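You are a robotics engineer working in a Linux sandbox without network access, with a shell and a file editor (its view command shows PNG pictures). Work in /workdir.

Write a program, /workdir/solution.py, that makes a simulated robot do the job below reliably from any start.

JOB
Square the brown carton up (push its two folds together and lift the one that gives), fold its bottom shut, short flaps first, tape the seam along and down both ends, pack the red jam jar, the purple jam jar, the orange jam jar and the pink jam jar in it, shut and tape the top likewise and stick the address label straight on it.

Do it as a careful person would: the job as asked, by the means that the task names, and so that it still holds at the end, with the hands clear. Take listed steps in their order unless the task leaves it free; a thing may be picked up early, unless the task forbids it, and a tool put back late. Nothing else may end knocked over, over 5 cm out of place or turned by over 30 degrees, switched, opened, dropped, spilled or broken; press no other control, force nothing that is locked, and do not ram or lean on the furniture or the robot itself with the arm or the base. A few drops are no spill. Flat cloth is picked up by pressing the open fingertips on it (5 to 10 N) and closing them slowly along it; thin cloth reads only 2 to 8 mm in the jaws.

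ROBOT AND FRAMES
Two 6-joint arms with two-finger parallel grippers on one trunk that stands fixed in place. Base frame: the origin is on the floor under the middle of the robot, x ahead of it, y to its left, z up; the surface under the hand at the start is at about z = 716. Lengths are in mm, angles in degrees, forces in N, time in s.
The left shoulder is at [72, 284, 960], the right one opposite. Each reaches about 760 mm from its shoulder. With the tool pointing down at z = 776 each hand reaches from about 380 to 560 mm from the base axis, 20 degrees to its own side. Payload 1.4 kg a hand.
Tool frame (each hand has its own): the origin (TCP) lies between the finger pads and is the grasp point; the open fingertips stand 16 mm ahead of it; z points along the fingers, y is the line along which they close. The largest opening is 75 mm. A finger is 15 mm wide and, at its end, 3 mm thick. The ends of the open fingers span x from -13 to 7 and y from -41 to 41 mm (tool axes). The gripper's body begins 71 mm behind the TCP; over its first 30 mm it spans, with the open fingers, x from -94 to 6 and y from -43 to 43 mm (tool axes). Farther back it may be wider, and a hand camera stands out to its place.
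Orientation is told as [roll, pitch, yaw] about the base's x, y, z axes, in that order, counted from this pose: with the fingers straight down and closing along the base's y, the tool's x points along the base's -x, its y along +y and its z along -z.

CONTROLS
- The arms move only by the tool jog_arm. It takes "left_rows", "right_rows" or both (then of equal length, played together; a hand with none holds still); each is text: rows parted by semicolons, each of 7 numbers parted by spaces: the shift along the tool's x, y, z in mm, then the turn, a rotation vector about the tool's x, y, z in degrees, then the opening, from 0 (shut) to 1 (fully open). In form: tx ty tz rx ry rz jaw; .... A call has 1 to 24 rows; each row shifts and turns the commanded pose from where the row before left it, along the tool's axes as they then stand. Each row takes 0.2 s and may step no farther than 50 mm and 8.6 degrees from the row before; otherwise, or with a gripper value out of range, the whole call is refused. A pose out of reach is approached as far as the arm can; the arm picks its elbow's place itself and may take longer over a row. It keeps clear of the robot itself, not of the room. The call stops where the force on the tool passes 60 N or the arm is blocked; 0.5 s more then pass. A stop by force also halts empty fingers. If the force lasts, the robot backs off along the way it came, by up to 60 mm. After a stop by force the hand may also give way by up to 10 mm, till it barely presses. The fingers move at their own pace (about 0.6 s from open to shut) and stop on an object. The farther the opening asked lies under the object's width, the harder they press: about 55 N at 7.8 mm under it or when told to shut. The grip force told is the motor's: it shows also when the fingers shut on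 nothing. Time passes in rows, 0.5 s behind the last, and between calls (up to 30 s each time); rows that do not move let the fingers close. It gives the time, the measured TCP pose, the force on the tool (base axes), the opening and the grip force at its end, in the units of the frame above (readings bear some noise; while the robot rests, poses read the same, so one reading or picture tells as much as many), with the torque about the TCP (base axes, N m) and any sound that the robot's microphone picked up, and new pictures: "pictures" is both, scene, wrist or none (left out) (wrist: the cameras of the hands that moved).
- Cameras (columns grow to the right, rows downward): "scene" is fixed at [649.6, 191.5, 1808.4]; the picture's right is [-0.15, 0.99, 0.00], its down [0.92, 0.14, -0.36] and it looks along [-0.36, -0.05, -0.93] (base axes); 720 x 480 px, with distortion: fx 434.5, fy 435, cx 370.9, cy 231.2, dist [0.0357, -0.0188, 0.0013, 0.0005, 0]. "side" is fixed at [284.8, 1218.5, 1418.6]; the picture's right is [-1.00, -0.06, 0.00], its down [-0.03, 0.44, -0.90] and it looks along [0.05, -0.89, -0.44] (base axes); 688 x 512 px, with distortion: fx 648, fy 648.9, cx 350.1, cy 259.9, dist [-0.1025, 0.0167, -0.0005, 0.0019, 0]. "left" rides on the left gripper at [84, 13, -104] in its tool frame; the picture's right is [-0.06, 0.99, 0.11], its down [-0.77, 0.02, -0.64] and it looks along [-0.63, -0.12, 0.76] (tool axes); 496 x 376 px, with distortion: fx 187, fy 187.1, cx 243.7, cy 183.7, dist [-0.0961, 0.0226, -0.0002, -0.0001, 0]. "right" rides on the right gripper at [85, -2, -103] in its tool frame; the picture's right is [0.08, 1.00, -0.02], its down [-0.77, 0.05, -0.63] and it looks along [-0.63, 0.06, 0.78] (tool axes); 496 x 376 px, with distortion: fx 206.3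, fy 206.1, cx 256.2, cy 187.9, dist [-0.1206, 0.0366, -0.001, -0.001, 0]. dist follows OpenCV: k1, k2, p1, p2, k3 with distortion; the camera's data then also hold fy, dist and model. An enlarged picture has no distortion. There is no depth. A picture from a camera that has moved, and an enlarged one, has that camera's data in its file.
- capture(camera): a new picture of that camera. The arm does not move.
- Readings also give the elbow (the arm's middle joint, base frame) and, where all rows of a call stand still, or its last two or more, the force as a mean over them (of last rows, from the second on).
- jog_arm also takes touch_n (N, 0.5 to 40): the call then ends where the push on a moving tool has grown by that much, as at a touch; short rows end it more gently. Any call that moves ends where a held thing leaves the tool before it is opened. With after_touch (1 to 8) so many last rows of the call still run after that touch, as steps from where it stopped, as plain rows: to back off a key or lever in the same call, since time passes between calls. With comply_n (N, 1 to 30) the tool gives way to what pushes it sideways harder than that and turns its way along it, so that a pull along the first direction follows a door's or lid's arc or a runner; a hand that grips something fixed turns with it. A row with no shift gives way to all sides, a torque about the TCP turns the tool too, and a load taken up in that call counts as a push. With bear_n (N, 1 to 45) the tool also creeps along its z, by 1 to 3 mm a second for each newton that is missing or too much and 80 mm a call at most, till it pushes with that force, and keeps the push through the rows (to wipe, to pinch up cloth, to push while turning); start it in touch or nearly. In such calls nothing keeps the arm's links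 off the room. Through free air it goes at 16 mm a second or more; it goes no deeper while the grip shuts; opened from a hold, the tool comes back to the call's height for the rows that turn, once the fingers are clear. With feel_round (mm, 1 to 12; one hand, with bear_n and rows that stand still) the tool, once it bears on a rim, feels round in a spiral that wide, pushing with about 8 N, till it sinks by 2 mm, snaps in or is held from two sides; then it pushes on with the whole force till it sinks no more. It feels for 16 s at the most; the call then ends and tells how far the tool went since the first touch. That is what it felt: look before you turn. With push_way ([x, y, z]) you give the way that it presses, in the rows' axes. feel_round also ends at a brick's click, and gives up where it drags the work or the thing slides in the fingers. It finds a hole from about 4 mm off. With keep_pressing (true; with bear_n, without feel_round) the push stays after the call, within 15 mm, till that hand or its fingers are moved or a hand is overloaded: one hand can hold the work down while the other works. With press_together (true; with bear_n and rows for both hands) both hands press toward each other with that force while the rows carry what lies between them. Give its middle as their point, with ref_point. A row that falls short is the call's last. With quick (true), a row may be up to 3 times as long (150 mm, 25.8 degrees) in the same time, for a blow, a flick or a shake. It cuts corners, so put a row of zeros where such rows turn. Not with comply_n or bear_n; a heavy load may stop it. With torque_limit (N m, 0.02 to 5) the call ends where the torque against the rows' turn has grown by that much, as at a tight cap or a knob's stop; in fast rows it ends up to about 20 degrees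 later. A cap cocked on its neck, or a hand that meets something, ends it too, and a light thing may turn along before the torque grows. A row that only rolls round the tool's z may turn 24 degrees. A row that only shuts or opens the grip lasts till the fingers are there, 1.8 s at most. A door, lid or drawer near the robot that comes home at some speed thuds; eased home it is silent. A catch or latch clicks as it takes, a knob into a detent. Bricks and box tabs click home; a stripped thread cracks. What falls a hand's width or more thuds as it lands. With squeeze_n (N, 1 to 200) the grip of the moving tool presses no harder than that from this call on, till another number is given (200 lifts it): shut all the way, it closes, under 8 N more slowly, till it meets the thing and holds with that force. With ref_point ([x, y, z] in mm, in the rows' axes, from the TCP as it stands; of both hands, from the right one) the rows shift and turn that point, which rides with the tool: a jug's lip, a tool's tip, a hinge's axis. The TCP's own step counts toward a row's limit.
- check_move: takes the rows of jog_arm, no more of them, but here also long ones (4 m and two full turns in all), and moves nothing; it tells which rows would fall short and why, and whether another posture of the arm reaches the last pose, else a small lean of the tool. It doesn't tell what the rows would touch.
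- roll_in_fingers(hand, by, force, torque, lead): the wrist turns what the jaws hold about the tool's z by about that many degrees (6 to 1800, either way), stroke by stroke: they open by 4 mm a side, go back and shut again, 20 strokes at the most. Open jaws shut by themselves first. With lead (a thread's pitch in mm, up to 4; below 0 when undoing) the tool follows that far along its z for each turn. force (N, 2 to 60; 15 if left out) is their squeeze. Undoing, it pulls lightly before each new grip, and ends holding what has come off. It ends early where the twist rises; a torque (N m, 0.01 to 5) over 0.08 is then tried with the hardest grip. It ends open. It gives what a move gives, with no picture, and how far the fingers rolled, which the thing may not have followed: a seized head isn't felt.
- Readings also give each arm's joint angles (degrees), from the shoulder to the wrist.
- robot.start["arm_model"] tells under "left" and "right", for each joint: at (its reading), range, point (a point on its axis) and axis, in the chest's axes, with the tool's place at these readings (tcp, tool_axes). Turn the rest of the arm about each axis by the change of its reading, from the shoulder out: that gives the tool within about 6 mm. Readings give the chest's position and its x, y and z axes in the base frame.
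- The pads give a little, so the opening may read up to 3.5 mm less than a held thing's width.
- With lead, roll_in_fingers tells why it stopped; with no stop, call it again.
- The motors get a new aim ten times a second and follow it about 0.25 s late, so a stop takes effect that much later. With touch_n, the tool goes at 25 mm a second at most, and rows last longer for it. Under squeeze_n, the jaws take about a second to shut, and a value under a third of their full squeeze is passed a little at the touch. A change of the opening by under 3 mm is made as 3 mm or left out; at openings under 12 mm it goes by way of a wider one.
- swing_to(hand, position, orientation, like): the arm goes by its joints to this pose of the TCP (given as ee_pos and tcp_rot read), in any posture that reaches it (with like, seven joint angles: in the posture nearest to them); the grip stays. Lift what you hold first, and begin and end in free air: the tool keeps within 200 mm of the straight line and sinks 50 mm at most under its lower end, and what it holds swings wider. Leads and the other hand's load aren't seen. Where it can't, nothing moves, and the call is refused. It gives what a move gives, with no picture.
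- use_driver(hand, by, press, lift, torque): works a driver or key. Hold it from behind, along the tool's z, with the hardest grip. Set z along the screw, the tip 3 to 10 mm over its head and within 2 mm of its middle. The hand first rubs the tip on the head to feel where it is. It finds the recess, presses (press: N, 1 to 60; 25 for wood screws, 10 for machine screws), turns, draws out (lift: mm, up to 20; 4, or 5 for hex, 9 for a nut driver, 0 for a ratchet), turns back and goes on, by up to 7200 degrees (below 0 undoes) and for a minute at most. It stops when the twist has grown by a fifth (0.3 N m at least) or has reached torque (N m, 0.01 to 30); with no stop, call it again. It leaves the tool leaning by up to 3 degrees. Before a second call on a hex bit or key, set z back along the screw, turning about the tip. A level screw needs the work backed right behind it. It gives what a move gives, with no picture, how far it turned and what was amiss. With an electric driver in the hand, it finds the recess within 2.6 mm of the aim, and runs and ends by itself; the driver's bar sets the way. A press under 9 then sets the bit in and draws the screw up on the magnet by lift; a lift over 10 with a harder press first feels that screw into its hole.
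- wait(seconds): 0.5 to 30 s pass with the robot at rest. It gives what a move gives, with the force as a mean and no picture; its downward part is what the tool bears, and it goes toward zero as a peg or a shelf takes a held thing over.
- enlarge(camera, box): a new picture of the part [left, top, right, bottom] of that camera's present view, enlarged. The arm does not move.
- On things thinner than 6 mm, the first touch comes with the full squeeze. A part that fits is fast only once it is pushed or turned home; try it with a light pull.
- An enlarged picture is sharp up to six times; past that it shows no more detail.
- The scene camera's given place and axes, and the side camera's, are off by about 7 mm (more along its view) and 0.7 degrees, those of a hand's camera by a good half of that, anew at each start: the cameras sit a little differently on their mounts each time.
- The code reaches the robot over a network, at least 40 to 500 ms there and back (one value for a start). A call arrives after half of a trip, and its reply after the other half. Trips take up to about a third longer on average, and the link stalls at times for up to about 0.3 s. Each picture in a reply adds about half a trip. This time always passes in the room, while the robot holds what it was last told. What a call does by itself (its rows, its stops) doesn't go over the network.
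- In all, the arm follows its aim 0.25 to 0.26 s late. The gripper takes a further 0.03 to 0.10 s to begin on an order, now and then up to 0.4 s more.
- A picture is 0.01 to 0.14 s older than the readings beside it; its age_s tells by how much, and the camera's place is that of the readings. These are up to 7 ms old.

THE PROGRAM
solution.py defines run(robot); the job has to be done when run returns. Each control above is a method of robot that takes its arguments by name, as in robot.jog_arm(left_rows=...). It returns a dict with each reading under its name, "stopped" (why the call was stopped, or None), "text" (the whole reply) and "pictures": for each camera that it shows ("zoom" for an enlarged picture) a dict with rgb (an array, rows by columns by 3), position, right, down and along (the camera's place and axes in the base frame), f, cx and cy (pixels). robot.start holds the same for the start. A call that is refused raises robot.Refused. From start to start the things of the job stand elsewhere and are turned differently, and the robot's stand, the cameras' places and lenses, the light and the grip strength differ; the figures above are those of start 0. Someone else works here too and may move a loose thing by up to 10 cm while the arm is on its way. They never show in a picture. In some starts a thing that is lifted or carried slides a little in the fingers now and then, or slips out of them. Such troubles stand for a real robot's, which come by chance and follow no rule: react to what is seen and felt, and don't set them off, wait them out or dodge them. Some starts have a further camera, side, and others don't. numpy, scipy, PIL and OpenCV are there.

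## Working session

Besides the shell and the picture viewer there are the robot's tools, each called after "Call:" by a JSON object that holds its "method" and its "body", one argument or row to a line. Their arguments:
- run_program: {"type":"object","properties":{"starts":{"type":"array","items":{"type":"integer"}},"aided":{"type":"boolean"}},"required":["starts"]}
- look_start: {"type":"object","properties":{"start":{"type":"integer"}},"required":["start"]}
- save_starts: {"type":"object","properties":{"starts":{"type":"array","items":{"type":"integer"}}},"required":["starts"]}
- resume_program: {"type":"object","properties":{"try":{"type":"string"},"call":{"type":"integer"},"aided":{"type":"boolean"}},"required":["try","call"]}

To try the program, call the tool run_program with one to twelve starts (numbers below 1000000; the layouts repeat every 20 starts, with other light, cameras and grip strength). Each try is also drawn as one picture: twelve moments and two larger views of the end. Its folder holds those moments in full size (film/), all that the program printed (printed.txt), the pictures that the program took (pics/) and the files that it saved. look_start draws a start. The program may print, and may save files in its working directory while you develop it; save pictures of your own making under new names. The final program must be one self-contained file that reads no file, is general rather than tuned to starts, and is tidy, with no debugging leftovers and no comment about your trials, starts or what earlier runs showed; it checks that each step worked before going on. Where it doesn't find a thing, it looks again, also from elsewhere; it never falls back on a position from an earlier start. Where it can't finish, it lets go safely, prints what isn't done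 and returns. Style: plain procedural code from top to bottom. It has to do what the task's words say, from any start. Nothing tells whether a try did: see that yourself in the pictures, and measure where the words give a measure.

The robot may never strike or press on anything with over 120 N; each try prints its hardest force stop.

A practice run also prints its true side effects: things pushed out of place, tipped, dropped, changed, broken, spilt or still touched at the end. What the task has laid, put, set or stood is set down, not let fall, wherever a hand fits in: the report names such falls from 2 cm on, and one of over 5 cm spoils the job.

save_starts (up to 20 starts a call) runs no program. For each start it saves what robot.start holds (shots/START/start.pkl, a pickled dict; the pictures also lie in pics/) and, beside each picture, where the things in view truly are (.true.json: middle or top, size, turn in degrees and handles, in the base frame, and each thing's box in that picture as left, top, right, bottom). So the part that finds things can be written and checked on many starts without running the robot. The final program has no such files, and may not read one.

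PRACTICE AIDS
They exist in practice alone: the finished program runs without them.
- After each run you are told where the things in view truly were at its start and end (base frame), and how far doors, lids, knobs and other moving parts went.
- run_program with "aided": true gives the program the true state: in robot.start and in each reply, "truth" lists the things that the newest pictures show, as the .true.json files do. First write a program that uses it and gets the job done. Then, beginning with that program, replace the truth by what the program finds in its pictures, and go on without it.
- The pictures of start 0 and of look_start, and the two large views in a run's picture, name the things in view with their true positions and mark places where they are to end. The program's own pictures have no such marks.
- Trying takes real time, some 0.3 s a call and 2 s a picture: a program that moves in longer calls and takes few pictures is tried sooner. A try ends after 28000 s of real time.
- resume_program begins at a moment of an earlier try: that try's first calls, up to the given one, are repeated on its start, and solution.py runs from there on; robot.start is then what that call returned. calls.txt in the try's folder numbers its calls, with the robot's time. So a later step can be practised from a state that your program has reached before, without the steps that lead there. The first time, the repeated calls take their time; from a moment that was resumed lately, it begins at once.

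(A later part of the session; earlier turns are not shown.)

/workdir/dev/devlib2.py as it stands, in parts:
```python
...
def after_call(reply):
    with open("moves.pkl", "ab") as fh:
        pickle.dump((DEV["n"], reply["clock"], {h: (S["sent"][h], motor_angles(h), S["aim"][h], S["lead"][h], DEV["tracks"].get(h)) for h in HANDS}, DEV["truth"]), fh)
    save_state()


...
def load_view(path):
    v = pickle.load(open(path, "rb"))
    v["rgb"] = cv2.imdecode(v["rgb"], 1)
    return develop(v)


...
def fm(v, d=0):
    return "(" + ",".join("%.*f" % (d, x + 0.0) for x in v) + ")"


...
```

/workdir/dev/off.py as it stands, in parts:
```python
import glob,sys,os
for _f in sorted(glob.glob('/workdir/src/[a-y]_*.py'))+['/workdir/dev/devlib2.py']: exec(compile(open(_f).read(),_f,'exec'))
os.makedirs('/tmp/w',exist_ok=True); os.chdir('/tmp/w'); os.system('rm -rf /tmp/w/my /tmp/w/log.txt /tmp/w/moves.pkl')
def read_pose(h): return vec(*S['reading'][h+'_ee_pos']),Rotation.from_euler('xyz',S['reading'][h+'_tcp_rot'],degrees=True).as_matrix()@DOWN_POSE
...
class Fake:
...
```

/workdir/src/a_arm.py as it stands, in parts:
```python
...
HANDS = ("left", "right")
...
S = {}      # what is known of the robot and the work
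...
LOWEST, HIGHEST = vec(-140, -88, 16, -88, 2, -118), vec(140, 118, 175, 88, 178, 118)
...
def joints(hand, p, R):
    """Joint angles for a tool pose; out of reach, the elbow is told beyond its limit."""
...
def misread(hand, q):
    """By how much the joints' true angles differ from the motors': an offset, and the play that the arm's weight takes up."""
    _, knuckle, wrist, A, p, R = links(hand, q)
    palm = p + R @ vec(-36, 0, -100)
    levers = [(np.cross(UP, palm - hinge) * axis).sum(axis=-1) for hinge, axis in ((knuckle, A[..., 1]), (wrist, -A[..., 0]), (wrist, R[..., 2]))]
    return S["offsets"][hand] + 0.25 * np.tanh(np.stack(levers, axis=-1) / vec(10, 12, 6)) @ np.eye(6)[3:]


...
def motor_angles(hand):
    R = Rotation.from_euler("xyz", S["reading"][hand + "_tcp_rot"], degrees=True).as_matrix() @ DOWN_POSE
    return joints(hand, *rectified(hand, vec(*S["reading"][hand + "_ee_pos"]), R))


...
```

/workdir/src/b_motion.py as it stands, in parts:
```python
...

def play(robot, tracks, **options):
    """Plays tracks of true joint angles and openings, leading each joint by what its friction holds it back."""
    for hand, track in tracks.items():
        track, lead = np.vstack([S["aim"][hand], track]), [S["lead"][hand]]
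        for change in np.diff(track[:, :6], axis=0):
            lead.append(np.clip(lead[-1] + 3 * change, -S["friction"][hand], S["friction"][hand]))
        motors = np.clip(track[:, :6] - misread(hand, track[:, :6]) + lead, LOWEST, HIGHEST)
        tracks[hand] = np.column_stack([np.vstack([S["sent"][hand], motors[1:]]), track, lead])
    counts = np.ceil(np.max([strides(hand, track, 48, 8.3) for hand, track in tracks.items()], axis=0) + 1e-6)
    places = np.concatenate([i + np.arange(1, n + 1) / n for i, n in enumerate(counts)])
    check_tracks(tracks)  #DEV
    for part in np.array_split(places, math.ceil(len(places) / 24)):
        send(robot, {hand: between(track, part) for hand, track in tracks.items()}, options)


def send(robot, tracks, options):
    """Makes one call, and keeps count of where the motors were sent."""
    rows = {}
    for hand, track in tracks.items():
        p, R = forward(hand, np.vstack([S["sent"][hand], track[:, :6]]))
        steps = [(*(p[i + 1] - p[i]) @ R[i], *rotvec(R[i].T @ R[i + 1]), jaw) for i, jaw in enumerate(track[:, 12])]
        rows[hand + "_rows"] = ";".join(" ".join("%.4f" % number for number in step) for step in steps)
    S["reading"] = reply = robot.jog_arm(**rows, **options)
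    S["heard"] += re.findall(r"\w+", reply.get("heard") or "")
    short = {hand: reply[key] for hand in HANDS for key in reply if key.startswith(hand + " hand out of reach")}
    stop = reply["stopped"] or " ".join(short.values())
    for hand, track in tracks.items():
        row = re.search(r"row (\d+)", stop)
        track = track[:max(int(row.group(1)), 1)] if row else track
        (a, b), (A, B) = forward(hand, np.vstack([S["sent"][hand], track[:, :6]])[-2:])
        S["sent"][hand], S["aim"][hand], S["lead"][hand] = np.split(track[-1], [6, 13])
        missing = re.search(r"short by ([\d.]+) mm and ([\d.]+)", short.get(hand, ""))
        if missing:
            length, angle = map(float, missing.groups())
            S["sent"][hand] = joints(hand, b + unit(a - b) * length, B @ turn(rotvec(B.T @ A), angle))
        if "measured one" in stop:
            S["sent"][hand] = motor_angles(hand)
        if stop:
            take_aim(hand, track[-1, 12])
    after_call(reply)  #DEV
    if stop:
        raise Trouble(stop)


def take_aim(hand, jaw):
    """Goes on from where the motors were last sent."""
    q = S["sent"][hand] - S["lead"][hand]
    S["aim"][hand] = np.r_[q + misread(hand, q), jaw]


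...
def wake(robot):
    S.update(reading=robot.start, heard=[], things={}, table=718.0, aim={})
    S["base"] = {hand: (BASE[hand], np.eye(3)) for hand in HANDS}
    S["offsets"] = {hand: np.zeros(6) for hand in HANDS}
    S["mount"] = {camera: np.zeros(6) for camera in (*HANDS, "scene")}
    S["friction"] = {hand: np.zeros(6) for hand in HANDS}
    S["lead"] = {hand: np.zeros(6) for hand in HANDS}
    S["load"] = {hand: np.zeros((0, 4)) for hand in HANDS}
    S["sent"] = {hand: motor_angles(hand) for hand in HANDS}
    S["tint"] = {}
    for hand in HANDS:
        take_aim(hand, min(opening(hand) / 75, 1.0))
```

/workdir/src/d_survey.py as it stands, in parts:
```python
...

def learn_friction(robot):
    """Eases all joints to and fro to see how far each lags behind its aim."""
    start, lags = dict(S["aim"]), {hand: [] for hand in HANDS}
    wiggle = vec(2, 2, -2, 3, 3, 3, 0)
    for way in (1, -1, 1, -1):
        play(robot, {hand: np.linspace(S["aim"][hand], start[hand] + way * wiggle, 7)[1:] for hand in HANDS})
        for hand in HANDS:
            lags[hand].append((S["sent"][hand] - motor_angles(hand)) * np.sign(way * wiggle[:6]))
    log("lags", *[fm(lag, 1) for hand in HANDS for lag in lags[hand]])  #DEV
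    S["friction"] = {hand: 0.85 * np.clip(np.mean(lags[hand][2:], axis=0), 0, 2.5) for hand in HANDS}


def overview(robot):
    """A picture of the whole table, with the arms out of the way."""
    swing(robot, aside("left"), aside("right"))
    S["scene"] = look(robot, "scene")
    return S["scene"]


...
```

Call:
{"method": "run_program", "body": {
  "starts": [8,14,15,16,17,18,19],
  "aided": true
}}

```text
start 8: the program ran to its end; ended at 147 s after 94 calls; force stops 0; side effects: none; picture: runs/060_start8/film.png
truly, at the start (base frame, mm): brown carton middle [490.0, 56.0, 728.0], turned -92.0 degrees; jam jar middle [404.0, -410.0, 764.0], turned 81.0 degrees; brown carton inside top [448.0, 58.0, 805.0], turned -92.0 degrees; jam jar middle [425.0, -314.0, 764.0], turned 14.0 degrees; jam jar middle [522.0, -363.0, 764.0], turned -23.0 degrees; jam jar middle [469.0, -422.0, 764.0], turned -18.0 degrees; address label middle [417.0, 453.0, 802.0], turned -76.0 degrees; hand towel middle [326.0, -770.0, 887.0], its own corners [[190.0, -1007.0, 887.0], [488.0, -983.0, 887.0], [457.0, -541.0, 887.0], [159.0, -565.0, 887.0]], 100% lying open; soap bar drawer middle [352.0, -704.0, 782.0], slid to 0.0 (shut 0.0, open 270.0); label feeder middle [442.0, 459.0, 764.0], turned -76.0 degrees; red tape gun middle [457.0, 305.0, 755.0], turned -5.0 degrees; jar tray middle [469.0, -369.0, 733.0], turned -112.0 degrees; brown carton left bottom flap middle [408.0, 84.0, 735.0], turned to 0.0 degrees (shut 90.0, open 0.0)
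truly, at the end (base frame, mm): brown carton middle [490.0, 56.0, 728.0], turned -92.0 degrees; jam jar middle [404.0, -410.0, 764.0], turned 81.0 degrees; brown carton inside top [448.0, 58.0, 805.0], turned -92.0 degrees; jam jar middle [425.0, -314.0, 764.0], turned 14.0 degrees; jam jar middle [522.0, -363.0, 764.0], turned -23.0 degrees; jam jar middle [469.0, -422.0, 764.0], turned -18.0 degrees; address label middle [417.0, 453.0, 802.0], turned -76.0 degrees; hand towel middle [326.0, -770.0, 887.0], its own corners [[190.0, -1007.0, 887.0], [488.0, -983.0, 887.0], [457.0, -541.0, 887.0], [159.0, -565.0, 887.0]], 100% lying open; soap bar drawer middle [352.0, -704.0, 782.0], slid to 0.0 (shut 0.0, open 270.0)
truly, parts that move: soap bar drawer slides from 0 (shut) to 270 (open) mm: 0 at the start, 0 to 0 on the way, 0 at the end; brown carton left bottom flap turns from 90 (shut) to 0 (open) degrees: 0 at the start, 0 to 0 on the way, 0 at the end; moth block drawer slides from 0 (shut) to 270 (open) mm: 0 at the start, 0 to 0 on the way, 0 at the end; brown carton front bottom flap turns from 90 (shut) to 0 (open) degrees: 0 at the start, 0 to 0 on the way, 0 at the end; brown carton right bottom flap turns from 90 (shut) to 0 (open) degrees: -0 at the start, -0 to -0 on the way, -0 at the end; brown carton back bottom flap turns from 90 (shut) to 0 (open) degrees: 0 at the start, 0 to 0 on the way, 0 at the end; brown carton right wall turns from 90 (shut) to 0 (open) degrees: 2 at the start, 2 to 2 on the way, 2 at the end; brown carton back wall turns from 90 (shut) to 0 (open) degrees: 178 at the start, 178 to 178 on the way, 178 at the end
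carton err (nan,nan,nan,nan) fr (0.0,0.2,0.1,0.0,0.2,0.1) (0.0,0.1,0.1,0.1,0.2,0.0)
left hover (-0.3,-1.5,21.7) touch (-14.4,3.0,3.0) felt (3.2,-0.6,-15.9)
no spot
real 159 146.4

start 14: the program ran to its end; ended at 141 s after 94 calls; force stops 0; side effects: none; picture: runs/060_start14/film.png
truly, at the start (base frame, mm): brown carton middle [450.0, 0.0, 717.0], turned -75.0 degrees; jam jar middle [528.0, -445.0, 753.0], turned 168.0 degrees; brown carton inside top [409.0, -10.0, 794.0], turned -75.0 degrees; jam jar middle [460.0, -366.0, 753.0], turned -82.0 degrees; jam jar middle [366.0, -404.0, 753.0], turned -10.0 degrees; jam jar middle [414.0, -466.0, 753.0], turned -165.0 degrees; address label middle [540.0, 400.0, 790.0], turned -119.0 degrees; hand towel middle [360.0, -872.0, 876.0], its own corners [[221.0, -1107.0, 876.0], [519.0, -1088.0, 876.0], [495.0, -646.0, 876.0], [196.0, -665.0, 876.0]], 100% lying open; soap bar drawer middle [387.0, -807.0, 771.0], slid to 0.0 (shut 0.0, open 270.0); label feeder middle [563.0, 387.0, 753.0], turned -119.0 degrees; red tape gun middle [476.0, 210.0, 744.0], turned 16.0 degrees; jar tray middle [447.0, -422.0, 721.0], turned -161.0 degrees
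truly, at the end (base frame, mm): brown carton middle [450.0, 0.0, 717.0], turned -75.0 degrees; jam jar middle [528.0, -445.0, 753.0], turned 168.0 degrees; brown carton inside top [409.0, -10.0, 794.0], turned -75.0 degrees; jam jar middle [460.0, -366.0, 753.0], turned -82.0 degrees; jam jar middle [366.0, -404.0, 753.0], turned -10.0 degrees; jam jar middle [414.0, -466.0, 753.0], turned -165.0 degrees; address label middle [540.0, 400.0, 790.0], turned -119.0 degrees; hand towel middle [360.0, -872.0, 876.0], its own corners [[221.0, -1107.0, 876.0], [519.0, -1088.0, 876.0], [495.0, -646.0, 876.0], [196.0, -665.0, 876.0]], 100% lying open; soap bar drawer middle [387.0, -807.0, 771.0], slid to 0.0 (shut 0.0, open 270.0)
truly, parts that move: soap bar drawer slides from 0 (shut) to 270 (open) mm: 0 at the start, 0 to 0 on the way, 0 at the end; brown carton back bottom flap turns from 90 (shut) to 0 (open) degrees: 0 at the start, 0 to 0 on the way, 0 at the end; brown carton back wall turns from 90 (shut) to 0 (open) degrees: 178 at the start, 178 to 178 on the way, 178 at the end; brown carton front bottom flap turns from 90 (shut) to 0 (open) degrees: 0 at the start, 0 to 0 on the way, 0 at the end; brown carton left bottom flap turns from 90 (shut) to 0 (open) degrees: 0 at the start, 0 to 0 on the way, 0 at the end; brown carton back top flap turns from 90 (shut) to 0 (open) degrees: 0 at the start, 0 to 0 on the way, 0 at the end; brown carton left wall turns from 90 (shut) to 0 (open) degrees: 2 at the start, 2 to 2 on the way, 2 at the end; brown carton front top flap turns from 90 (shut) to 0 (open) degrees: 0 at the start, 0 to 0 on the way, 0 at the end
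carton err (nan,nan,nan,nan) fr (0.2,0.3,0.3,0.2,0.4,0.1) (0.1,0.3,0.1,0.0,0.2,0.2)
left hover (-2.0,0.7,21.2) touch (-14.7,-0.8,3.0) felt (3.1,0.1,-16.9)
no spot
real 157 141.0

start 15: the program ran to its end; ended at 178 s after 113 calls; force stops 0; side effects: none; picture: runs/060_start15/film.png
truly, at the start (base frame, mm): brown carton middle [504.0, 59.0, 712.0], turned -69.0 degrees; jam jar middle [512.0, -391.0, 751.0], turned 128.0 degrees; brown carton inside top [465.0, 44.0, 789.0], turned -69.0 degrees; jam jar middle [527.0, -306.0, 751.0], turned 171.0 degrees; jam jar middle [579.0, -408.0, 751.0], turned -90.0 degrees; jam jar middle [616.0, -310.0, 751.0], turned 141.0 degrees; address label middle [539.0, 456.0, 786.0], turned -97.0 degrees; hand towel middle [331.0, -786.0, 871.0], its own corners [[180.0, -1014.0, 871.0], [479.0, -1009.0, 871.0], [476.0, -567.0, 871.0], [177.0, -572.0, 871.0]], 100% lying open; soap bar drawer middle [361.0, -723.0, 766.0], slid to 0.0 (shut 0.0, open 270.0); label feeder middle [565.0, 453.0, 748.0], turned -97.0 degrees; red tape gun middle [488.0, 292.0, 739.0], turned -2.0 degrees; jar tray middle [554.0, -348.0, 716.0], turned 78.0 degrees
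truly, at the end (base frame, mm): brown carton middle [504.0, 59.0, 712.0], turned -69.0 degrees; jam jar middle [512.0, -391.0, 751.0], turned 128.0 degrees; brown carton inside top [465.0, 44.0, 789.0], turned -69.0 degrees; jam jar middle [527.0, -306.0, 751.0], turned 171.0 degrees; jam jar middle [579.0, -408.0, 751.0], turned -90.0 degrees; jam jar middle [616.0, -310.0, 751.0], turned 141.0 degrees; address label middle [539.0, 456.0, 786.0], turned -97.0 degrees; brown carton back bottom flap middle [477.0, -112.0, 721.0], turned to 0.0 degrees (shut 90.0, open 0.0); brown carton right bottom flap middle [490.0, -134.0, 715.0], turned to -0.0 degrees (shut 90.0, open 0.0); jar tray middle [554.0, -348.0, 716.0], turned 78.0 degrees; brown carton right wall middle [567.0, -105.0, 715.0], turned to 2.0 degrees (shut 90.0, open 0.0); brown carton back wall middle [558.0, -81.0, 721.0], turned to 178.0 degrees (shut 90.0, open 0.0); brown carton front bottom flap middle [424.0, 28.0, 712.0], turned to 0.0 degrees (shut 90.0, open 0.0); brown carton left bottom flap middle [419.0, 53.0, 719.0], turned to 0.0 degrees (shut 90.0, open 0.0); brown carton back top flap middle [639.0, -50.0, 721.0], turned to 0.0 degrees (shut 90.0, open 0.0); brown carton left wall middle [496.0, 82.0, 719.0], turned to 2.0 degrees (shut 90.0, open 0.0)
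truly, parts that move: soap bar drawer slides from 0 (shut) to 270 (open) mm: 0 at the start, 0 to 0 on the way, 0 at the end; brown carton left top flap turns from 90 (shut) to 0 (open) degrees: 0 at the start, 0 to 0 on the way, 0 at the end; brown carton left wall turns from 90 (shut) to 0 (open) degrees: 2 at the start, 2 to 2 on the way, 2 at the end; brown carton front top flap turns from 90 (shut) to 0 (open) degrees: 0 at the start, 0 to 0 on the way, 0 at the end; brown carton back bottom flap turns from 90 (shut) to 0 (open) degrees: 0 at the start, 0 to 0 on the way, 0 at the end; brown carton left bottom flap turns from 90 (shut) to 0 (open) degrees: 0 at the start, 0 to 0 on the way, 0 at the end; brown carton right bottom flap turns from 90 (shut) to 0 (open) degrees: -0 at the start, -0 to -0 on the way, -0 at the end; brown carton front bottom flap turns from 90 (shut) to 0 (open) degrees: 0 at the start, 0 to 0 on the way, 0 at the end
carton err (nan,nan,nan,nan) fr (0.1,0.1,0.2,0.2,0.1,0.1) (0.1,0.2,0.1,0.1,0.1,0.1)
left hover (-2.5,-0.8,21.0) touch (-15.2,4.1,2.1) felt (2.9,-1.0,-15.7)
right hover (-2.3,1.3,19.3) touch (-14.1,-1.7,4.2) felt (3.4,0.5,-17.3)
real 183 178.3

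start 16: the program ran to its end; ended at 178 s after 112 calls; force stops 0; side effects: none; picture: runs/060_start16/film.png
truly, at the start (base frame, mm): brown carton middle [426.0, -1.0, 713.0], turned -97.0 degrees; jam jar middle [434.0, -439.0, 752.0], turned -117.0 degrees; brown carton inside top [384.0, 5.0, 790.0], turned -97.0 degrees; jam jar middle [483.0, -496.0, 752.0], turned -125.0 degrees; jam jar middle [472.0, -367.0, 752.0], turned -178.0 degrees; jam jar middle [518.0, -426.0, 752.0], turned -24.0 degrees; address label middle [551.0, 404.0, 786.0], turned -108.0 degrees; label feeder middle [575.0, 396.0, 749.0], turned -108.0 degrees; red tape gun middle [468.0, 214.0, 740.0], turned 5.0 degrees; hand towel middle [345.0, -856.0, 872.0], its own corners [[203.0, -1089.0, 872.0], [502.0, -1073.0, 872.0], [482.0, -631.0, 872.0], [184.0, -647.0, 872.0]], 100% lying open; soap bar drawer middle [373.0, -791.0, 767.0], slid to 0.0 (shut 0.0, open 270.0); jar tray middle [485.0, -426.0, 717.0], turned -134.0 degrees
truly, at the end (base frame, mm): brown carton middle [426.0, -1.0, 713.0], turned -97.0 degrees; jam jar middle [434.0, -439.0, 752.0], turned -117.0 degrees; brown carton inside top [384.0, 5.0, 790.0], turned -97.0 degrees; jam jar middle [483.0, -496.0, 752.0], turned -125.0 degrees; jam jar middle [472.0, -367.0, 752.0], turned -178.0 degrees; jam jar middle [518.0, -426.0, 752.0], turned -24.0 degrees; address label middle [551.0, 404.0, 786.0], turned -108.0 degrees; brown carton right wall middle [404.0, -175.0, 715.0], turned to 2.0 degrees (shut 90.0, open 0.0); brown carton back wall middle [407.0, -150.0, 722.0], turned to 178.0 degrees (shut 90.0, open 0.0); jar tray middle [485.0, -426.0, 717.0], turned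 -134.0 degrees; brown carton right bottom flap middle [322.0, -164.0, 715.0], turned to -0.0 degrees (shut 90.0, open 0.0); brown carton back bottom flap middle [321.0, -138.0, 722.0], turned to 0.0 degrees (shut 90.0, open 0.0); brown carton back top flap middle [492.0, -161.0, 722.0], turned to 0.0 degrees (shut 90.0, open 0.0); brown carton front bottom flap middle [340.0, 10.0, 713.0], turned to 0.0 degrees (shut 90.0, open 0.0); brown carton front top flap middle [512.0, -12.0, 713.0], turned to 0.0 degrees (shut 90.0, open 0.0); brown carton left wall middle [429.0, 24.0, 719.0], turned to 2.0 degrees (shut 90.0, open 0.0)
truly, parts that move: soap bar drawer slides from 0 (shut) to 270 (open) mm: 0 at the start, 0 to 0 on the way, 0 at the end; brown carton left bottom flap turns from 90 (shut) to 0 (open) degrees: 0 at the start, 0 to 0 on the way, 0 at the end; brown carton left wall turns from 90 (shut) to 0 (open) degrees: 2 at the start, 2 to 2 on the way, 2 at the end; brown carton front bottom flap turns from 90 (shut) to 0 (open) degrees: 0 at the start, 0 to 0 on the way, 0 at the end; brown carton back top flap turns from 90 (shut) to 0 (open) degrees: 0 at the start, 0 to 0 on the way, 0 at the end; brown carton back wall turns from 90 (shut) to 0 (open) degrees: 178 at the start, 178 to 178 on the way, 178 at the end; brown carton left top flap turns from 90 (shut) to 0 (open) degrees: 0 at the start, 0 to 0 on the way, 0 at the end; brown carton right top flap turns from 90 (shut) to 0 (open) degrees: -0 at the start, -0 to -0 on the way, -0 at the end
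carton err (nan,nan,nan,nan) fr (0.1,0.2,0.0,0.1,0.2,0.3) (0.0,0.4,0.3,0.2,0.1,0.0)
left hover (2.1,-0.2,20.0) touch (-11.6,-0.8,2.0) felt (3.0,0.2,-14.9)
right hover (-2.1,0.1,19.8) touch (-13.5,-0.4,5.6) felt (3.9,-0.1,-19.5)
real 180 177.8

start 17: the program ran to its end; ended at 93 s after 75 calls; force stops 0; side effects: none; picture: runs/060_start17/film.png
truly, at the start (base frame, mm): brown carton middle [413.0, -35.0, 726.0], turned -88.0 degrees; jam jar middle [502.0, -402.0, 765.0], turned 76.0 degrees; brown carton inside top [371.0, -36.0, 803.0], turned -88.0 degrees; jam jar middle [464.0, -479.0, 765.0], turned 95.0 degrees; jam jar middle [534.0, -497.0, 765.0], turned -80.0 degrees; jam jar middle [436.0, -386.0, 765.0], turned 14.0 degrees; address label middle [367.0, 360.0, 799.0], turned -115.0 degrees; label feeder middle [390.0, 349.0, 762.0], turned -115.0 degrees; hand towel middle [302.0, -889.0, 885.0], its own corners [[166.0, -1126.0, 885.0], [464.0, -1102.0, 885.0], [433.0, -661.0, 885.0], [135.0, -684.0, 885.0]], 100% lying open; soap bar drawer middle [328.0, -824.0, 780.0], slid to 0.0 (shut 0.0, open 270.0); red tape gun middle [424.0, 184.0, 753.0], turned 2.0 degrees; jar tray middle [482.0, -443.0, 730.0], turned -171.0 degrees; brown carton left bottom flap middle [330.0, -13.0, 732.0], turned to 0.0 degrees (shut 90.0, open 0.0)
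truly, at the end (base frame, mm): brown carton middle [413.0, -35.0, 726.0], turned -88.0 degrees; jam jar middle [502.0, -402.0, 765.0], turned 76.0 degrees; brown carton inside top [371.0, -36.0, 803.0], turned -88.0 degrees; jam jar middle [464.0, -479.0, 765.0], turned 95.0 degrees; jam jar middle [534.0, -497.0, 765.0], turned -80.0 degrees; jam jar middle [436.0, -386.0, 765.0], turned 14.0 degrees; address label middle [367.0, 360.0, 799.0], turned -115.0 degrees; hand towel middle [302.0, -889.0, 885.0], its own corners [[166.0, -1126.0, 885.0], [464.0, -1102.0, 885.0], [433.0, -661.0, 885.0], [135.0, -684.0, 885.0]], 100% lying open; soap bar drawer middle [328.0, -824.0, 780.0], slid to 0.0 (shut 0.0, open 270.0)
truly, parts that move: soap bar drawer slides from 0 (shut) to 270 (open) mm: 0 at the start, 0 to 0 on the way, 0 at the end; brown carton left bottom flap turns from 90 (shut) to 0 (open) degrees: 0 at the start, 0 to 0 on the way, 0 at the end; brown carton right bottom flap turns from 90 (shut) to 0 (open) degrees: -0 at the start, -0 to -0 on the way, -0 at the end; brown carton back bottom flap turns from 90 (shut) to 0 (open) degrees: 0 at the start, 0 to 0 on the way, 0 at the end; brown carton right wall turns from 90 (shut) to 0 (open) degrees: 2 at the start, 2 to 2 on the way, 2 at the end; brown carton back wall turns from 90 (shut) to 0 (open) degrees: 178 at the start, 178 to 178 on the way, 178 at the end; brown carton right top flap turns from 90 (shut) to 0 (open) degrees: -0 at the start, -0 to -0 on the way, -0 at the end; brown carton back top flap turns from 90 (shut) to 0 (open) degrees: 0 at the start, 0 to 0 on the way, 0 at the end
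carton err (nan,nan,nan,nan) fr (0.1,0.3,0.3,0.2,0.1,0.1) (0.2,0.0,0.0,0.0,0.2,0.4)
no spot
no spot
real 115 93.0

start 18: the program ran to its end; ended at 118 s after 75 calls; force stops 0; side effects: none; picture: runs/060_start18/film.png
truly, at the start (base frame, mm): jam jar middle [416.0, -338.0, 752.0], turned -123.0 degrees; brown carton inside top [389.0, 114.0, 792.0], turned -111.0 degrees; jam jar middle [388.0, -271.0, 752.0], turned -77.0 degrees; jam jar middle [461.0, -255.0, 752.0], turned -79.0 degrees; jam jar middle [513.0, -317.0, 752.0], turned -17.0 degrees; address label middle [495.0, 429.0, 789.0], turned -59.0 degrees; brown carton front bottom flap middle [347.0, 130.0, 715.0], turned to 0.0 degrees (shut 90.0, open 0.0); brown carton left bottom flap middle [360.0, 152.0, 722.0], turned to 0.0 degrees (shut 90.0, open 0.0); brown carton back bottom flap middle [293.0, -10.0, 724.0], turned to 0.0 degrees (shut 90.0, open 0.0); brown carton left wall middle [437.0, 122.0, 722.0], turned to 2.0 degrees (shut 90.0, open 0.0); brown carton right bottom flap middle [288.0, -35.0, 718.0], turned to -0.0 degrees (shut 90.0, open 0.0); brown carton back wall middle [374.0, -41.0, 724.0], turned to 178.0 degrees (shut 90.0, open 0.0); brown carton right wall middle [364.0, -65.0, 718.0], turned to 2.0 degrees (shut 90.0, open 0.0); brown carton left top flap middle [514.0, 92.0, 722.0], turned to 0.0 degrees (shut 90.0, open 0.0); brown carton front top flap middle [508.0, 67.0, 715.0], turned to 0.0 degrees (shut 90.0, open 0.0); brown carton back top flap middle [454.0, -73.0, 724.0], turned to 0.0 degrees (shut 90.0, open 0.0)
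truly, at the end (base frame, mm): brown carton middle [428.0, 98.0, 715.0], turned -111.0 degrees; jam jar middle [416.0, -338.0, 752.0], turned -123.0 degrees; brown carton inside top [389.0, 114.0, 792.0], turned -111.0 degrees; jam jar middle [388.0, -271.0, 752.0], turned -77.0 degrees; jam jar middle [461.0, -255.0, 752.0], turned -79.0 degrees; jam jar middle [513.0, -317.0, 752.0], turned -17.0 degrees; address label middle [495.0, 429.0, 789.0], turned -59.0 degrees; hand towel middle [301.0, -788.0, 874.0], its own corners [[158.0, -1021.0, 874.0], [457.0, -1006.0, 874.0], [439.0, -564.0, 874.0], [140.0, -578.0, 874.0]], 100% lying open; soap bar drawer middle [329.0, -723.0, 769.0], slid to 0.0 (shut 0.0, open 270.0)
truly, parts that move: brown carton front bottom flap turns from 90 (shut) to 0 (open) degrees: 0 at the start, 0 to 0 on the way, 0 at the end; brown carton left bottom flap turns from 90 (shut) to 0 (open) degrees: 0 at the start, 0 to 0 on the way, 0 at the end; brown carton back bottom flap turns from 90 (shut) to 0 (open) degrees: 0 at the start, 0 to 0 on the way, 0 at the end; brown carton left wall turns from 90 (shut) to 0 (open) degrees: 2 at the start, 2 to 2 on the way, 2 at the end; brown carton right bottom flap turns from 90 (shut) to 0 (open) degrees: -0 at the start, -0 to -0 on the way, -0 at the end; brown carton back wall turns from 90 (shut) to 0 (open) degrees: 178 at the start, 178 to 178 on the way, 178 at the end; brown carton right wall turns from 90 (shut) to 0 (open) degrees: 2 at the start, 2 to 2 on the way, 2 at the end; brown carton left top flap turns from 90 (shut) to 0 (open) degrees: 0 at the start, 0 to 0 on the way, 0 at the end
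carton err (nan,nan,nan,nan) fr (0.1,0.0,0.0,0.1,0.2,0.2) (0.1,0.3,0.2,0.1,0.2,0.0)
no spot
no spot
real 136 117.6

start 19: the program ran to its end; ended at 137 s after 94 calls; force stops 0; side effects: none; picture: runs/060_start19/film.png
truly, at the start (base frame, mm): brown carton middle [441.0, 152.0, 726.0], turned -85.0 degrees; jam jar middle [397.0, -208.0, 762.0], turned -114.0 degrees; brown carton inside top [399.0, 149.0, 803.0], turned -85.0 degrees; jam jar middle [423.0, -276.0, 762.0], turned 78.0 degrees; jam jar middle [462.0, -184.0, 762.0], turned -109.0 degrees; jam jar middle [492.0, -284.0, 762.0], turned -29.0 degrees; address label middle [448.0, 555.0, 800.0], turned -91.0 degrees; brown carton left bottom flap middle [357.0, 171.0, 733.0], turned to 0.0 degrees (shut 90.0, open 0.0); brown carton front bottom flap middle [355.0, 145.0, 726.0], turned to 0.0 degrees (shut 90.0, open 0.0); brown carton left wall middle [439.0, 177.0, 733.0], turned to 2.0 degrees (shut 90.0, open 0.0); brown carton left top flap middle [522.0, 184.0, 733.0], turned to 0.0 degrees (shut 90.0, open 0.0); brown carton front top flap middle [527.0, 159.0, 726.0], turned to 0.0 degrees (shut 90.0, open 0.0); brown carton back bottom flap middle [367.0, -4.0, 735.0], turned to 0.0 degrees (shut 90.0, open 0.0); brown carton back wall middle [453.0, 3.0, 735.0], turned to 178.0 degrees (shut 90.0, open 0.0); brown carton right bottom flap middle [373.0, -29.0, 729.0], turned to -0.0 degrees (shut 90.0, open 0.0); hand towel middle [390.0, -713.0, 885.0], its own corners [[259.0, -953.0, 885.0], [556.0, -923.0, 885.0], [516.0, -483.0, 885.0], [219.0, -512.0, 885.0]], 100% lying open
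truly, at the end (base frame, mm): brown carton middle [441.0, 152.0, 726.0], turned -85.0 degrees; jam jar middle [397.0, -208.0, 762.0], turned -114.0 degrees; brown carton inside top [399.0, 149.0, 803.0], turned -85.0 degrees; jam jar middle [423.0, -276.0, 762.0], turned 78.0 degrees; jam jar middle [462.0, -184.0, 762.0], turned -109.0 degrees; jam jar middle [492.0, -284.0, 762.0], turned -29.0 degrees; address label middle [448.0, 555.0, 800.0], turned -91.0 degrees; hand towel middle [390.0, -713.0, 885.0], its own corners [[259.0, -953.0, 885.0], [556.0, -923.0, 885.0], [516.0, -483.0, 885.0], [219.0, -512.0, 885.0]], 100% lying open; soap bar drawer middle [415.0, -647.0, 780.0], slid to 0.0 (shut 0.0, open 270.0); label feeder middle [474.0, 554.0, 762.0], turned -91.0 degrees
truly, parts that move: brown carton left bottom flap turns from 90 (shut) to 0 (open) degrees: 0 at the start, 0 to 0 on the way, 0 at the end; brown carton front bottom flap turns from 90 (shut) to 0 (open) degrees: 0 at the start, 0 to 0 on the way, 0 at the end; brown carton left wall turns from 90 (shut) to 0 (open) degrees: 2 at the start, 2 to 2 on the way, 2 at the end; brown carton left top flap turns from 90 (shut) to 0 (open) degrees: 0 at the start, 0 to 0 on the way, 0 at the end; brown carton front top flap turns from 90 (shut) to 0 (open) degrees: 0 at the start, 0 to 0 on the way, 0 at the end; brown carton back bottom flap turns from 90 (shut) to 0 (open) degrees: 0 at the start, 0 to 0 on the way, 0 at the end; brown carton back wall turns from 90 (shut) to 0 (open) degrees: 178 at the start, 178 to 178 on the way, 178 at the end; brown carton right bottom flap turns from 90 (shut) to 0 (open) degrees: -0 at the start, -0 to -0 on the way, -0 at the end
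carton err (nan,nan,nan,nan) fr (0.1,0.3,0.2,0.3,0.1,0.2) (0.1,0.3,0.2,0.4,0.1,0.0)
left hover (0.5,0.6,21.3) touch (-14.5,1.3,0.5) felt (2.6,0.0,-14.4)
no spot
real 147 136.4
```

```bash
cd /workdir && for s in 8 14 15 16 17 18 19; do grep -E "calib" runs/060_start$s/log.txt | tail -1 | cut -c1-130; done; grep -h "lag " runs/060_start{8,15}/log.txt | cut -d' ' -f3-
```

```text
[59] calib (489.5,56.9,727.7,-91.6) (1,1,2,1,1,6,1,1,1,3,2,1,3,1,2,1,2,1,2,0,1,1,1,1,1) scale 1.008 (-0.7,0.4,0.2,-3.1,-2.2,3.0,-1
[59] calib (450.3,-1.3,714.7,-75.6) (2,1,1,1,1,1,1,2,2,1,2,1,5,1,1,1,2,2,2,1,1,0,1,1,1) scale 1.013 (-0.7,0.6,0.1,2.5,-1.2,-0.2,12
[59] calib (504.8,59.3,712.5,-69.0) (1,1,1,1,1,2,1,1,1,1,1,4,1,2,1,1,1,2,1,1,1,1,1,1,1) scale 1.013 (0.1,0.4,0.2,-0.4,1.2,0.1,0.8,
[58] calib (425.1,0.3,711.8,-97.2) (3,2,1,2,2,2,3,2,1,1,2,1,1,1,2,1,0,2,1,2,1,1,1,2,1) scale 1.011 (-0.5,0.4,0.3,-2.1,-1.0,-2.1,-6
[59] calib (413.3,-34.1,726.0,-88.4) (1,2,1,1,1,1,1,3,2,0,2,1,1,1,1,1,1,1,2,0,2,1,2,2) scale 1.010 (0.9,0.1,0.0,3.0,3.5,-0.5,14.6,
[59] calib (427.4,99.0,715.5,-111.2) (1,2,2,1,1,4,1,1,1,2,1,2,2,1,1,2,2,2,1,1,1,2,1,2,1) scale 1.009 (-0.4,0.3,0.2,-2.2,-0.2,1.9,-
[59] calib (441.4,155.0,724.7,-85.2) (1,2,1,2,1,1,2,2,2,11,1,3,2,4,2,2,1,2,1,2,1,1,1,2,1) scale 1.015 (0.3,0.5,-0.3,7.4,-0.7,0.6,2
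left 15 (0,0,60) (-0.1,-0.1,-0.2,-0.0,-0.0,0.0) (-0.7,0.4,0.1)
left 15 (0,0,20) (-0.1,0.9,-0.6,-0.0,-0.0,0.1) (-2.3,0.9,1.8)
left 15 (0,0,60) (-0.1,0.2,-0.6,0.2,-0.0,0.0) (-1.8,0.5,0.3)
left 15 (34,-8,60) (-0.2,0.8,-1.0,0.7,-0.1,-0.0) (-1.4,1.3,0.2)
left 15 (-10,2,60) (0.1,-0.1,0.1,-0.5,0.0,0.2) (-1.3,-0.8,0.8)
left 8 (0,0,60) (0.0,0.4,-0.0,-0.2,-0.0,0.1) (-0.4,-0.4,0.8)
left 8 (0,0,20) (-0.1,0.3,-0.2,0.2,-0.0,0.1) (-0.7,0.3,-0.2)
left 8 (0,0,60) (0.1,-0.3,-0.2,-0.1,-0.0,0.1) (-2.0,-0.3,-1.1)
left 8 (34,-8,60) (-0.0,0.5,-0.7,0.6,-0.2,0.1) (-1.5,-0.1,-0.7)
left 8 (-10,2,60) (-0.1,-0.5,0.1,0.0,0.0,0.2) (-0.4,0.3,-1.5)
left 3 (0,0,60) (-0.1,0.3,-0.2,-0.0,-0.0,0.1) (-0.6,0.4,0.0)
left 3 (0,0,20) (-0.1,0.3,-0.0,-0.2,-0.0,0.1) (-1.4,0.3,-0.1)
left 3 (0,0,60) (0.2,-0.3,-0.0,-0.0,0.0,0.3) (-0.2,-1.6,-0.2)
left 3 (34,-8,60) (-0.1,0.3,-0.5,0.5,-0.1,0.1) (-0.5,0.4,-0.9)
left 3 (-10,2,60) (0.0,-0.3,0.3,-0.4,0.0,0.2) (-0.4,-0.4,0.1)
left 15 (0,0,60) (0.1,-0.4,-0.0,-0.0,-0.0,0.0) (-0.6,-0.5,-0.8)
left 15 (0,0,20) (0.1,0.2,-0.0,-0.2,-0.0,-0.0) (-1.6,-0.1,-0.4)
left 15 (0,0,60) (0.1,-0.2,-0.3,0.0,0.1,-0.0) (-2.1,0.0,-1.1)
left 15 (33,-11,60) (0.3,0.4,-0.9,0.7,0.2,0.2) (-1.9,-0.1,-0.7)
left 15 (-9,3,60) (0.1,-0.2,-0.0,-0.4,0.1,-0.1) (-2.7,0.3,-1.1)
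left 8 (0,0,60) (0.2,0.4,-0.6,0.4,0.1,0.0) (-1.6,-0.3,0.0)
left 8 (0,0,20) (0.0,0.4,-0.6,0.4,-0.0,0.0) (-2.6,0.9,-0.8)
left 8 (0,0,60) (0.2,-0.3,-0.3,0.1,0.1,0.1) (-2.1,0.0,-1.5)
left 8 (33,-11,60) (0.3,0.3,-0.8,0.8,0.2,0.2) (-1.4,-0.2,-1.0)
left 8 (-9,3,60) (0.2,-0.2,0.3,-0.6,0.0,0.1) (-2.1,-0.9,-0.6)
left 3 (0,0,60) (0.1,0.4,-0.6,0.4,0.0,0.1) (-1.4,-0.1,-0.2)
left 3 (0,0,20) (0.1,0.3,-0.4,0.3,0.0,0.2) (-2.1,-0.0,-0.8)
left 3 (0,0,60) (0.2,-0.2,-0.2,-0.0,0.0,0.1) (-2.0,-0.5,-0.9)
left 3 (33,-11,60) (0.2,0.4,-0.6,0.5,0.1,0.2) (-1.6,-0.2,-0.3)
left 3 (-9,3,60) (0.2,-0.3,0.1,-0.3,0.1,0.1) (-2.1,-0.6,-1.1)
right 15 (0,0,60) (-0.0,-0.3,-0.5,0.4,0.2,0.1) (-1.6,1.0,-1.3)
right 15 (0,0,20) (-0.0,0.5,-0.3,0.1,0.2,0.0) (-1.8,0.8,0.2)
right 15 (0,0,60) (0.0,-0.3,-0.1,-0.2,0.1,-0.0) (-1.4,0.4,-0.5)
right 15 (34,7,60) (-0.0,0.4,-0.5,0.2,0.1,0.0) (-1.8,-0.1,-0.5)
right 15 (-10,-2,60) (-0.1,-0.1,-0.2,0.1,0.1,0.1) (-1.6,1.0,-0.6)
right 8 (0,0,60) (0.1,0.5,-0.7,0.6,0.1,0.1) (-1.5,-0.1,-0.6)
right 8 (0,0,20) (-0.0,0.5,-0.6,0.4,0.1,0.1) (-2.6,0.4,-0.6)
right 8 (0,0,60) (-0.0,-0.2,-0.4,0.4,0.1,0.1) (-0.9,0.7,-0.5)
right 8 (34,7,60) (-0.1,0.6,-0.8,0.6,0.1,0.0) (-1.3,0.6,0.3)
right 8 (-10,-2,60) (0.0,-0.5,0.2,-0.2,0.1,0.2) (-0.7,0.7,-1.3)
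right 3 (0,0,60) (-0.0,0.4,-0.6,0.4,0.1,0.1) (-1.5,0.7,-0.5)
right 3 (0,0,20) (-0.0,0.6,-0.4,0.1,0.2,0.1) (-2.3,0.9,0.3)
right 3 (0,0,60) (0.1,-0.2,-0.5,0.2,0.2,0.1) (-2.5,0.1,-1.3)
right 3 (34,7,60) (-0.1,0.5,-1.1,1.1,0.0,-0.0) (-1.7,0.4,-1.2)
right 3 (-10,-2,60) (0.0,-0.4,-0.2,0.1,0.1,0.2) (-2.6,0.3,-2.2)
```

```bash
cd /workdir && cat dev/t3.py dev/t4.py; python3 dev/t4.py 2>&1 | tail -30
```

```text
exec(open('/workdir/dev/off.py').read())
# orthophoto of the top layer from scene zooms, edge positions in carton coordinates
for s in (0,1,2,3,4,8):
    wake(Fake(s))
    V=[load_view(f) for f in sorted(glob.glob(f'/workdir/runs/058_start{s}/views/*'))[:2]]
    T={t['name']:t for v in V for t in v['truth']}
    S['table']=T['brown carton inside']['top'][2]-78.5
    c=find_flat_carton(V[0]); v=V[1]
    c=fit([v],brown,carton_slabs,c,np.r_[20,20,0,5,np.zeros(11)],(8,4))[0]
    def prof(us,vs,axis):
        U,W=np.meshgrid(us,vs,indexing='ij'); Z=np.interp(U,[-100,50],[6,11.2])
        P=c[:3]+np.stack([U,W,Z],-1)@carton_axes(c).T
        return sample(v['rgb'][...,0],project(v,P)).mean(axis)
    def edge(t,p,sg):
        g=np.maximum(-sg*np.diff(p),0)**4; return ((t[1:]+t[:-1])/2*g).sum()/g.sum()
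    o=[]
    t=np.arange(-8,8,.25)
    for vs in (np.arange(-40,40),np.arange(55,115),np.arange(-115,-55)):
        o+=[edge(t-100,prof(t-100,vs,1),-1),edge(t+250,prof(t+250,vs,1),1)]
    o+=[edge(t+50,prof(t+50,vs,1),1),edge(t+50,prof(t+50,vs,1),-1)]
    for us in (np.arange(-90,40),np.arange(60,240)):
        o+=[edge(t-122,prof(us,t-122,0),-1),edge(t+122,prof(us,t+122,0),1)]
    o=np.array(o); o[:8]-=(o[0]+o[1])/2-75; o[8:]-=o[8:].mean(); print(s,o)
exec(open('/workdir/dev/off.py').read())
ims=[]
for s in (1,4,8):
    wake(Fake(s)); S.update(pickle.load(open(f'/workdir/out/cal{s}.pkl','rb')))
    V=[load_view(f) for f in sorted(glob.glob(f'/workdir/runs/058_start{s}/views/*'))]
    T={t['name']:t for v in V for t in v['truth']}
    g=T['red tape gun']; x,y=np.meshgrid(np.arange(-170,180,.55),np.arange(80,-90,-.55))
    P=vec(*g['centre'][:2],S['table'])+np.stack([x,y,np.interp(x,[-30,-20],[38,50])],-1)@turn(UP,g['yaw']).T
    a=np.nan_to_num(sample(V[2]['rgb'],project(V[2],P))).astype(np.uint8); a[::4,np.abs(wrap(x[0],50))<.28]=255; a[np.abs(wrap(y[:,0],50))<.28,::4]=255
    g=T['jar tray']; x,y=np.meshgrid(np.linspace(-130,130,a.shape[1]),np.linspace(95,-95,465))
    P=vec(*g['centre'][:2],S['table'])+np.stack([x,y,0*x+50],-1)@turn(UP,g['yaw']).T
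    ims.append(np.vstack([a,np.nan_to_num(sample(V[3]['rgb'],project(V[3],P))).astype(np.uint8)]))
Image.fromarray(np.hstack(ims)).save('/workdir/out/a.png')
```

```bash
cd /workdir && ls runs/055_start8/state | head -30 | tr '\n' ' '; cat > /tmp/d.py <<'EOF'
exec(open('/workdir/dev/off.py').read())
wake(Fake(8))
for run in ('055_start8','022_start8'):
  for f in sorted(glob.glob(f'/workdir/runs/{run}/state/*'),key=lambda f:int(f.split('/')[-1][:-4])):
    s=pickle.load(open(f,'rb')); s=s[0] if isinstance(s,tuple) else s
    S['reading']=s['reading']
    p,R,j=s['aim']['left']
    print(f.split('/')[-1],fm(joints('left',p,R)-motor_angles('left'),1),fm(read_pose('left')[0]-p,1),fm(motor_angles('left')),s['reading']['left_ft_force'])
EOF
python3 /tmp/d.py
```

```text
275.pkl 276.pkl 277.pkl 278.pkl 279.pkl 280.pkl 281.pkl 282.pkl 283.pkl 284.pkl 285.pkl 286.pkl 287.pkl 288.pkl 289.pkl 290.pkl 275.pkl (-0.6,0.9,0.8,-2.1,-0.2,-0.3) (-3.4,1.1,4.6) (32,-24,147,14,102,13) [2.2, 0.9, -0.2]
276.pkl (-0.3,1.5,0.7,-3.6,0.4,-2.6) (-1.4,2.1,5.8) (66,34,131,4,166,-11) [0.7, -2.3, 2.6]
277.pkl (-0.5,1.7,0.9,-4.9,0.2,-3.2) (-1.8,3.1,7.1) (65,42,131,-7,166,-14) [-0.5, 0.5, 0.5]
278.pkl (-0.7,2.4,-0.1,-4.7,-0.5,-3.3) (-3.9,0.9,7.0) (58,44,136,-38,163,-39) [-0.6, 0.7, 0.7]
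279.pkl (-0.7,2.4,-0.1,-4.7,-0.5,-3.3) (-3.9,0.9,7.0) (58,44,136,-38,163,-39) [-0.6, 0.7, 0.7]
280.pkl (-0.7,2.4,-0.1,-4.7,-0.5,-3.3) (-3.9,0.9,7.0) (58,44,136,-38,163,-39) [-0.6, 0.7, 0.7]
281.pkl (-0.8,2.4,-0.5,-2.6,-1.5,-2.0) (-3.9,1.0,11.2) (58,44,137,-40,164,-40) [-2.0, 0.8, 0.7]
282.pkl (-0.8,2.4,-0.5,-2.6,-1.5,-2.0) (-3.9,1.0,11.2) (58,44,137,-40,164,-40) [-2.0, 0.8, 0.7]
283.pkl (-0.8,2.4,-0.5,-2.6,-1.5,-2.0) (-3.9,1.0,11.2) (58,44,137,-40,164,-40) [-2.0, 0.8, 0.7]
284.pkl (-0.6,1.5,-0.0,-3.1,-0.4,-2.2) (-3.1,0.9,4.4) (58,40,137,-36,163,-40) [0.0, 1.9, -3.4]
285.pkl (-0.6,1.5,-0.0,-3.1,-0.4,-2.2) (-3.1,0.9,4.4) (58,40,137,-36,163,-40) [0.0, 1.9, -3.4]
286.pkl (-0.3,1.4,-0.2,-1.7,-0.1,-1.3) (-1.9,0.0,4.7) (58,30,138,-28,163,-41) [0.0, 1.3, -1.2]
287.pkl (-0.3,1.4,-0.2,-1.7,-0.1,-1.3) (-1.9,0.0,4.7) (58,30,138,-28,163,-41) [0.0, 1.3, -1.2]
288.pkl (-0.1,1.3,0.1,-2.0,0.1,-0.9) (-1.7,-1.0,4.2) (58,15,136,-11,163,-41) [0.0, -0.7, -0.6]
289.pkl (-0.1,1.3,0.1,-2.0,0.1,-0.9) (-1.7,-1.0,4.2) (58,15,136,-11,163,-41) [0.0, -0.7, -0.6]
290.pkl (-0.1,1.3,0.1,-2.0,0.1,-0.9) (-1.7,-1.0,4.2) (58,15,136,-11,163,-41) [0.0, -0.7, -0.6]
13.pkl (-0.3,-1.7,-1.3,-4.4,0.1,-0.8) (-7.5,10.0,-39.9) (-37,10,131,-33,104,-7) [0.8, -0.3, -2.3]
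14.pkl (-0.2,-1.6,-1.3,-4.5,0.1,-0.8) (-8.0,9.6,-39.6) (-37,9,131,-32,104,-7) [0.5, 0.6, -4.0]
15.pkl (0.0,-1.6,-0.9,-5.3,0.8,-0.3) (-6.5,6.4,-39.8) (-31,19,126,-43,115,-5) [-0.2, 0.6, -4.0]
16.pkl (0.1,0.9,0.7,2.1,0.2,-1.1) (7.4,-3.7,19.3) (-31,22,127,-47,116,-5) [-0.2, 0.3, 2.4]
17.pkl (0.3,0.8,0.3,2.9,-0.7,0.3) (2.9,-6.2,19.3) (-26,25,123,-45,122,-5) [-0.7, -0.8, 1.6]
18.pkl (0.3,1.2,0.4,1.7,-0.1,-0.5) (4.0,-4.3,18.9) (-21,28,117,-41,126,-3) [-2.2, 0.7, 2.1]
19.pkl (0.3,1.2,0.4,1.7,-0.1,-0.5) (4.0,-4.3,18.9) (-21,28,117,-41,126,-3) [-2.2, 0.7, 2.1]
20.pkl (0.0,-1.4,-1.1,-4.5,0.7,-0.7) (-7.4,3.7,-36.0) (-16,30,107,-34,130,-1) [4.6, -1.6, -4.7]
21.pkl (0.0,-1.4,-1.1,-4.5,0.7,-0.7) (-7.4,3.7,-36.0) (-16,30,107,-34,130,-1) [4.6, -1.6, -4.7]
22.pkl (0.0,-1.4,-1.1,-4.5,0.7,-0.7) (-7.4,3.7,-36.0) (-16,30,107,-34,130,-1) [4.6, -1.6, -4.7]
23.pkl (-0.3,-1.3,-1.0,-6.2,-0.6,2.1) (-7.2,8.2,-43.8) (-47,41,136,-80,90,50) [0.0, 0.0, -1.4]
24.pkl (-0.3,-1.3,-1.0,-6.2,-0.6,2.1) (-7.2,8.2,-43.8) (-47,41,136,-80,90,50) [0.0, 0.0, -1.4]
25.pkl (-0.1,-1.2,-0.9,-6.1,-0.0,2.0) (-7.8,6.9,-41.9) (-43,42,135,-80,94,51) [-0.2, -0.1, -2.0]
26.pkl (-0.1,-1.9,-1.7,-4.9,0.3,0.3) (-9.5,6.4,-49.0) (-28,21,124,-44,113,25) [-1.6, 0.2, -5.5]
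27.pkl (0.1,-0.9,-1.6,-4.1,0.7,-0.9) (-6.7,2.8,-34.0) (-13,27,97,-20,133,-0) [-0.8, -0.2, -5.2]
28.pkl (0.1,-0.9,-1.6,-4.1,0.7,-0.9) (-6.7,2.8,-34.0) (-13,27,97,-20,133,-0) [-0.8, -0.2, -5.2]
```

```bash
cd /workdir && python3 - <<'EOF'
s=open('src/b_motion.py').read()
a=s.index('def play('); b=s.index('    counts = np.ceil')
s=s[:a]+'''def play(robot, tracks, **options):
    """Plays tracks of true joint angles and openings."""
    for hand, track in tracks.items():
        track = np.vstack([S["aim"][hand], track])
        motors = np.clip(track[:, :6] - misread(hand, track[:, :6]), LOWEST, HIGHEST)
        tracks[hand] = np.column_stack([np.vstack([S["sent"][hand], motors[1:]]), track])
'''+s[b:]
s=s.replace('S["sent"][hand], S["aim"][hand], S["lead"][hand] = np.split(track[-1], [6, 13])','S["sent"][hand], S["aim"][hand] = np.split(track[-1], [6])')
s=s.replace('''    q = S["sent"][hand] - S["lead"][hand]
    S["aim"][hand] = np.r_[q + misread(hand, q), jaw]''','''    S["aim"][hand] = np.r_[S["sent"][hand] + misread(hand, S["sent"][hand]), jaw]''')
s=s.replace('''    S["friction"] = {hand: np.zeros(6) for hand in HANDS}
    S["lead"] = {hand: np.zeros(6) for hand in HANDS}
''','')
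open('src/b_motion.py','w').write(s)
s=open('src/d_survey.py').read()
a=s.index('def learn_friction'); b=s.index('def overview')
s=s[:a]+s[b:]
s=s.replace("        learn_friction(robot)\n","")
open('src/d_survey.py','w').write(s)
s=open('dev/devlib2.py').read()
s=s.replace('S["aim"][h], S["lead"][h], ','S["aim"][h], ')
open('dev/devlib2.py','w').write(s)
EOF
ls runs/060_start8/views | tail -12; cat > /tmp/d.py <<'EOF'
exec(open('/workdir/dev/off.py').read())
wake(Fake(8)); ims=[]
for s in (8,14,15,17):
    fs=sorted(glob.glob(f'/workdir/runs/060_start{s}/views/*'))
    k=[i for i,f in enumerate(fs) if 'right' in f][-1]
    row=[cv2.resize(load_view(f)['rgb'],(w,376),interpolation=cv2.INTER_AREA) for f,w in zip(fs[k-1:k+2],(376,496,496))]
    ims.append(np.hstack(row))
Image.fromarray(np.vstack(ims)).save('/workdir/out/a.png')
EOF
python3 /tmp/d.py
```

```text
051_right.pkl
054_left.pkl
055_right.pkl
062_scene.pkl
063_scene.pkl
064_scene.pkl
065_scene.pkl
067_right.pkl
069_left.pkl
071_left.pkl
073_scene.pkl
094_scene.pkl
```

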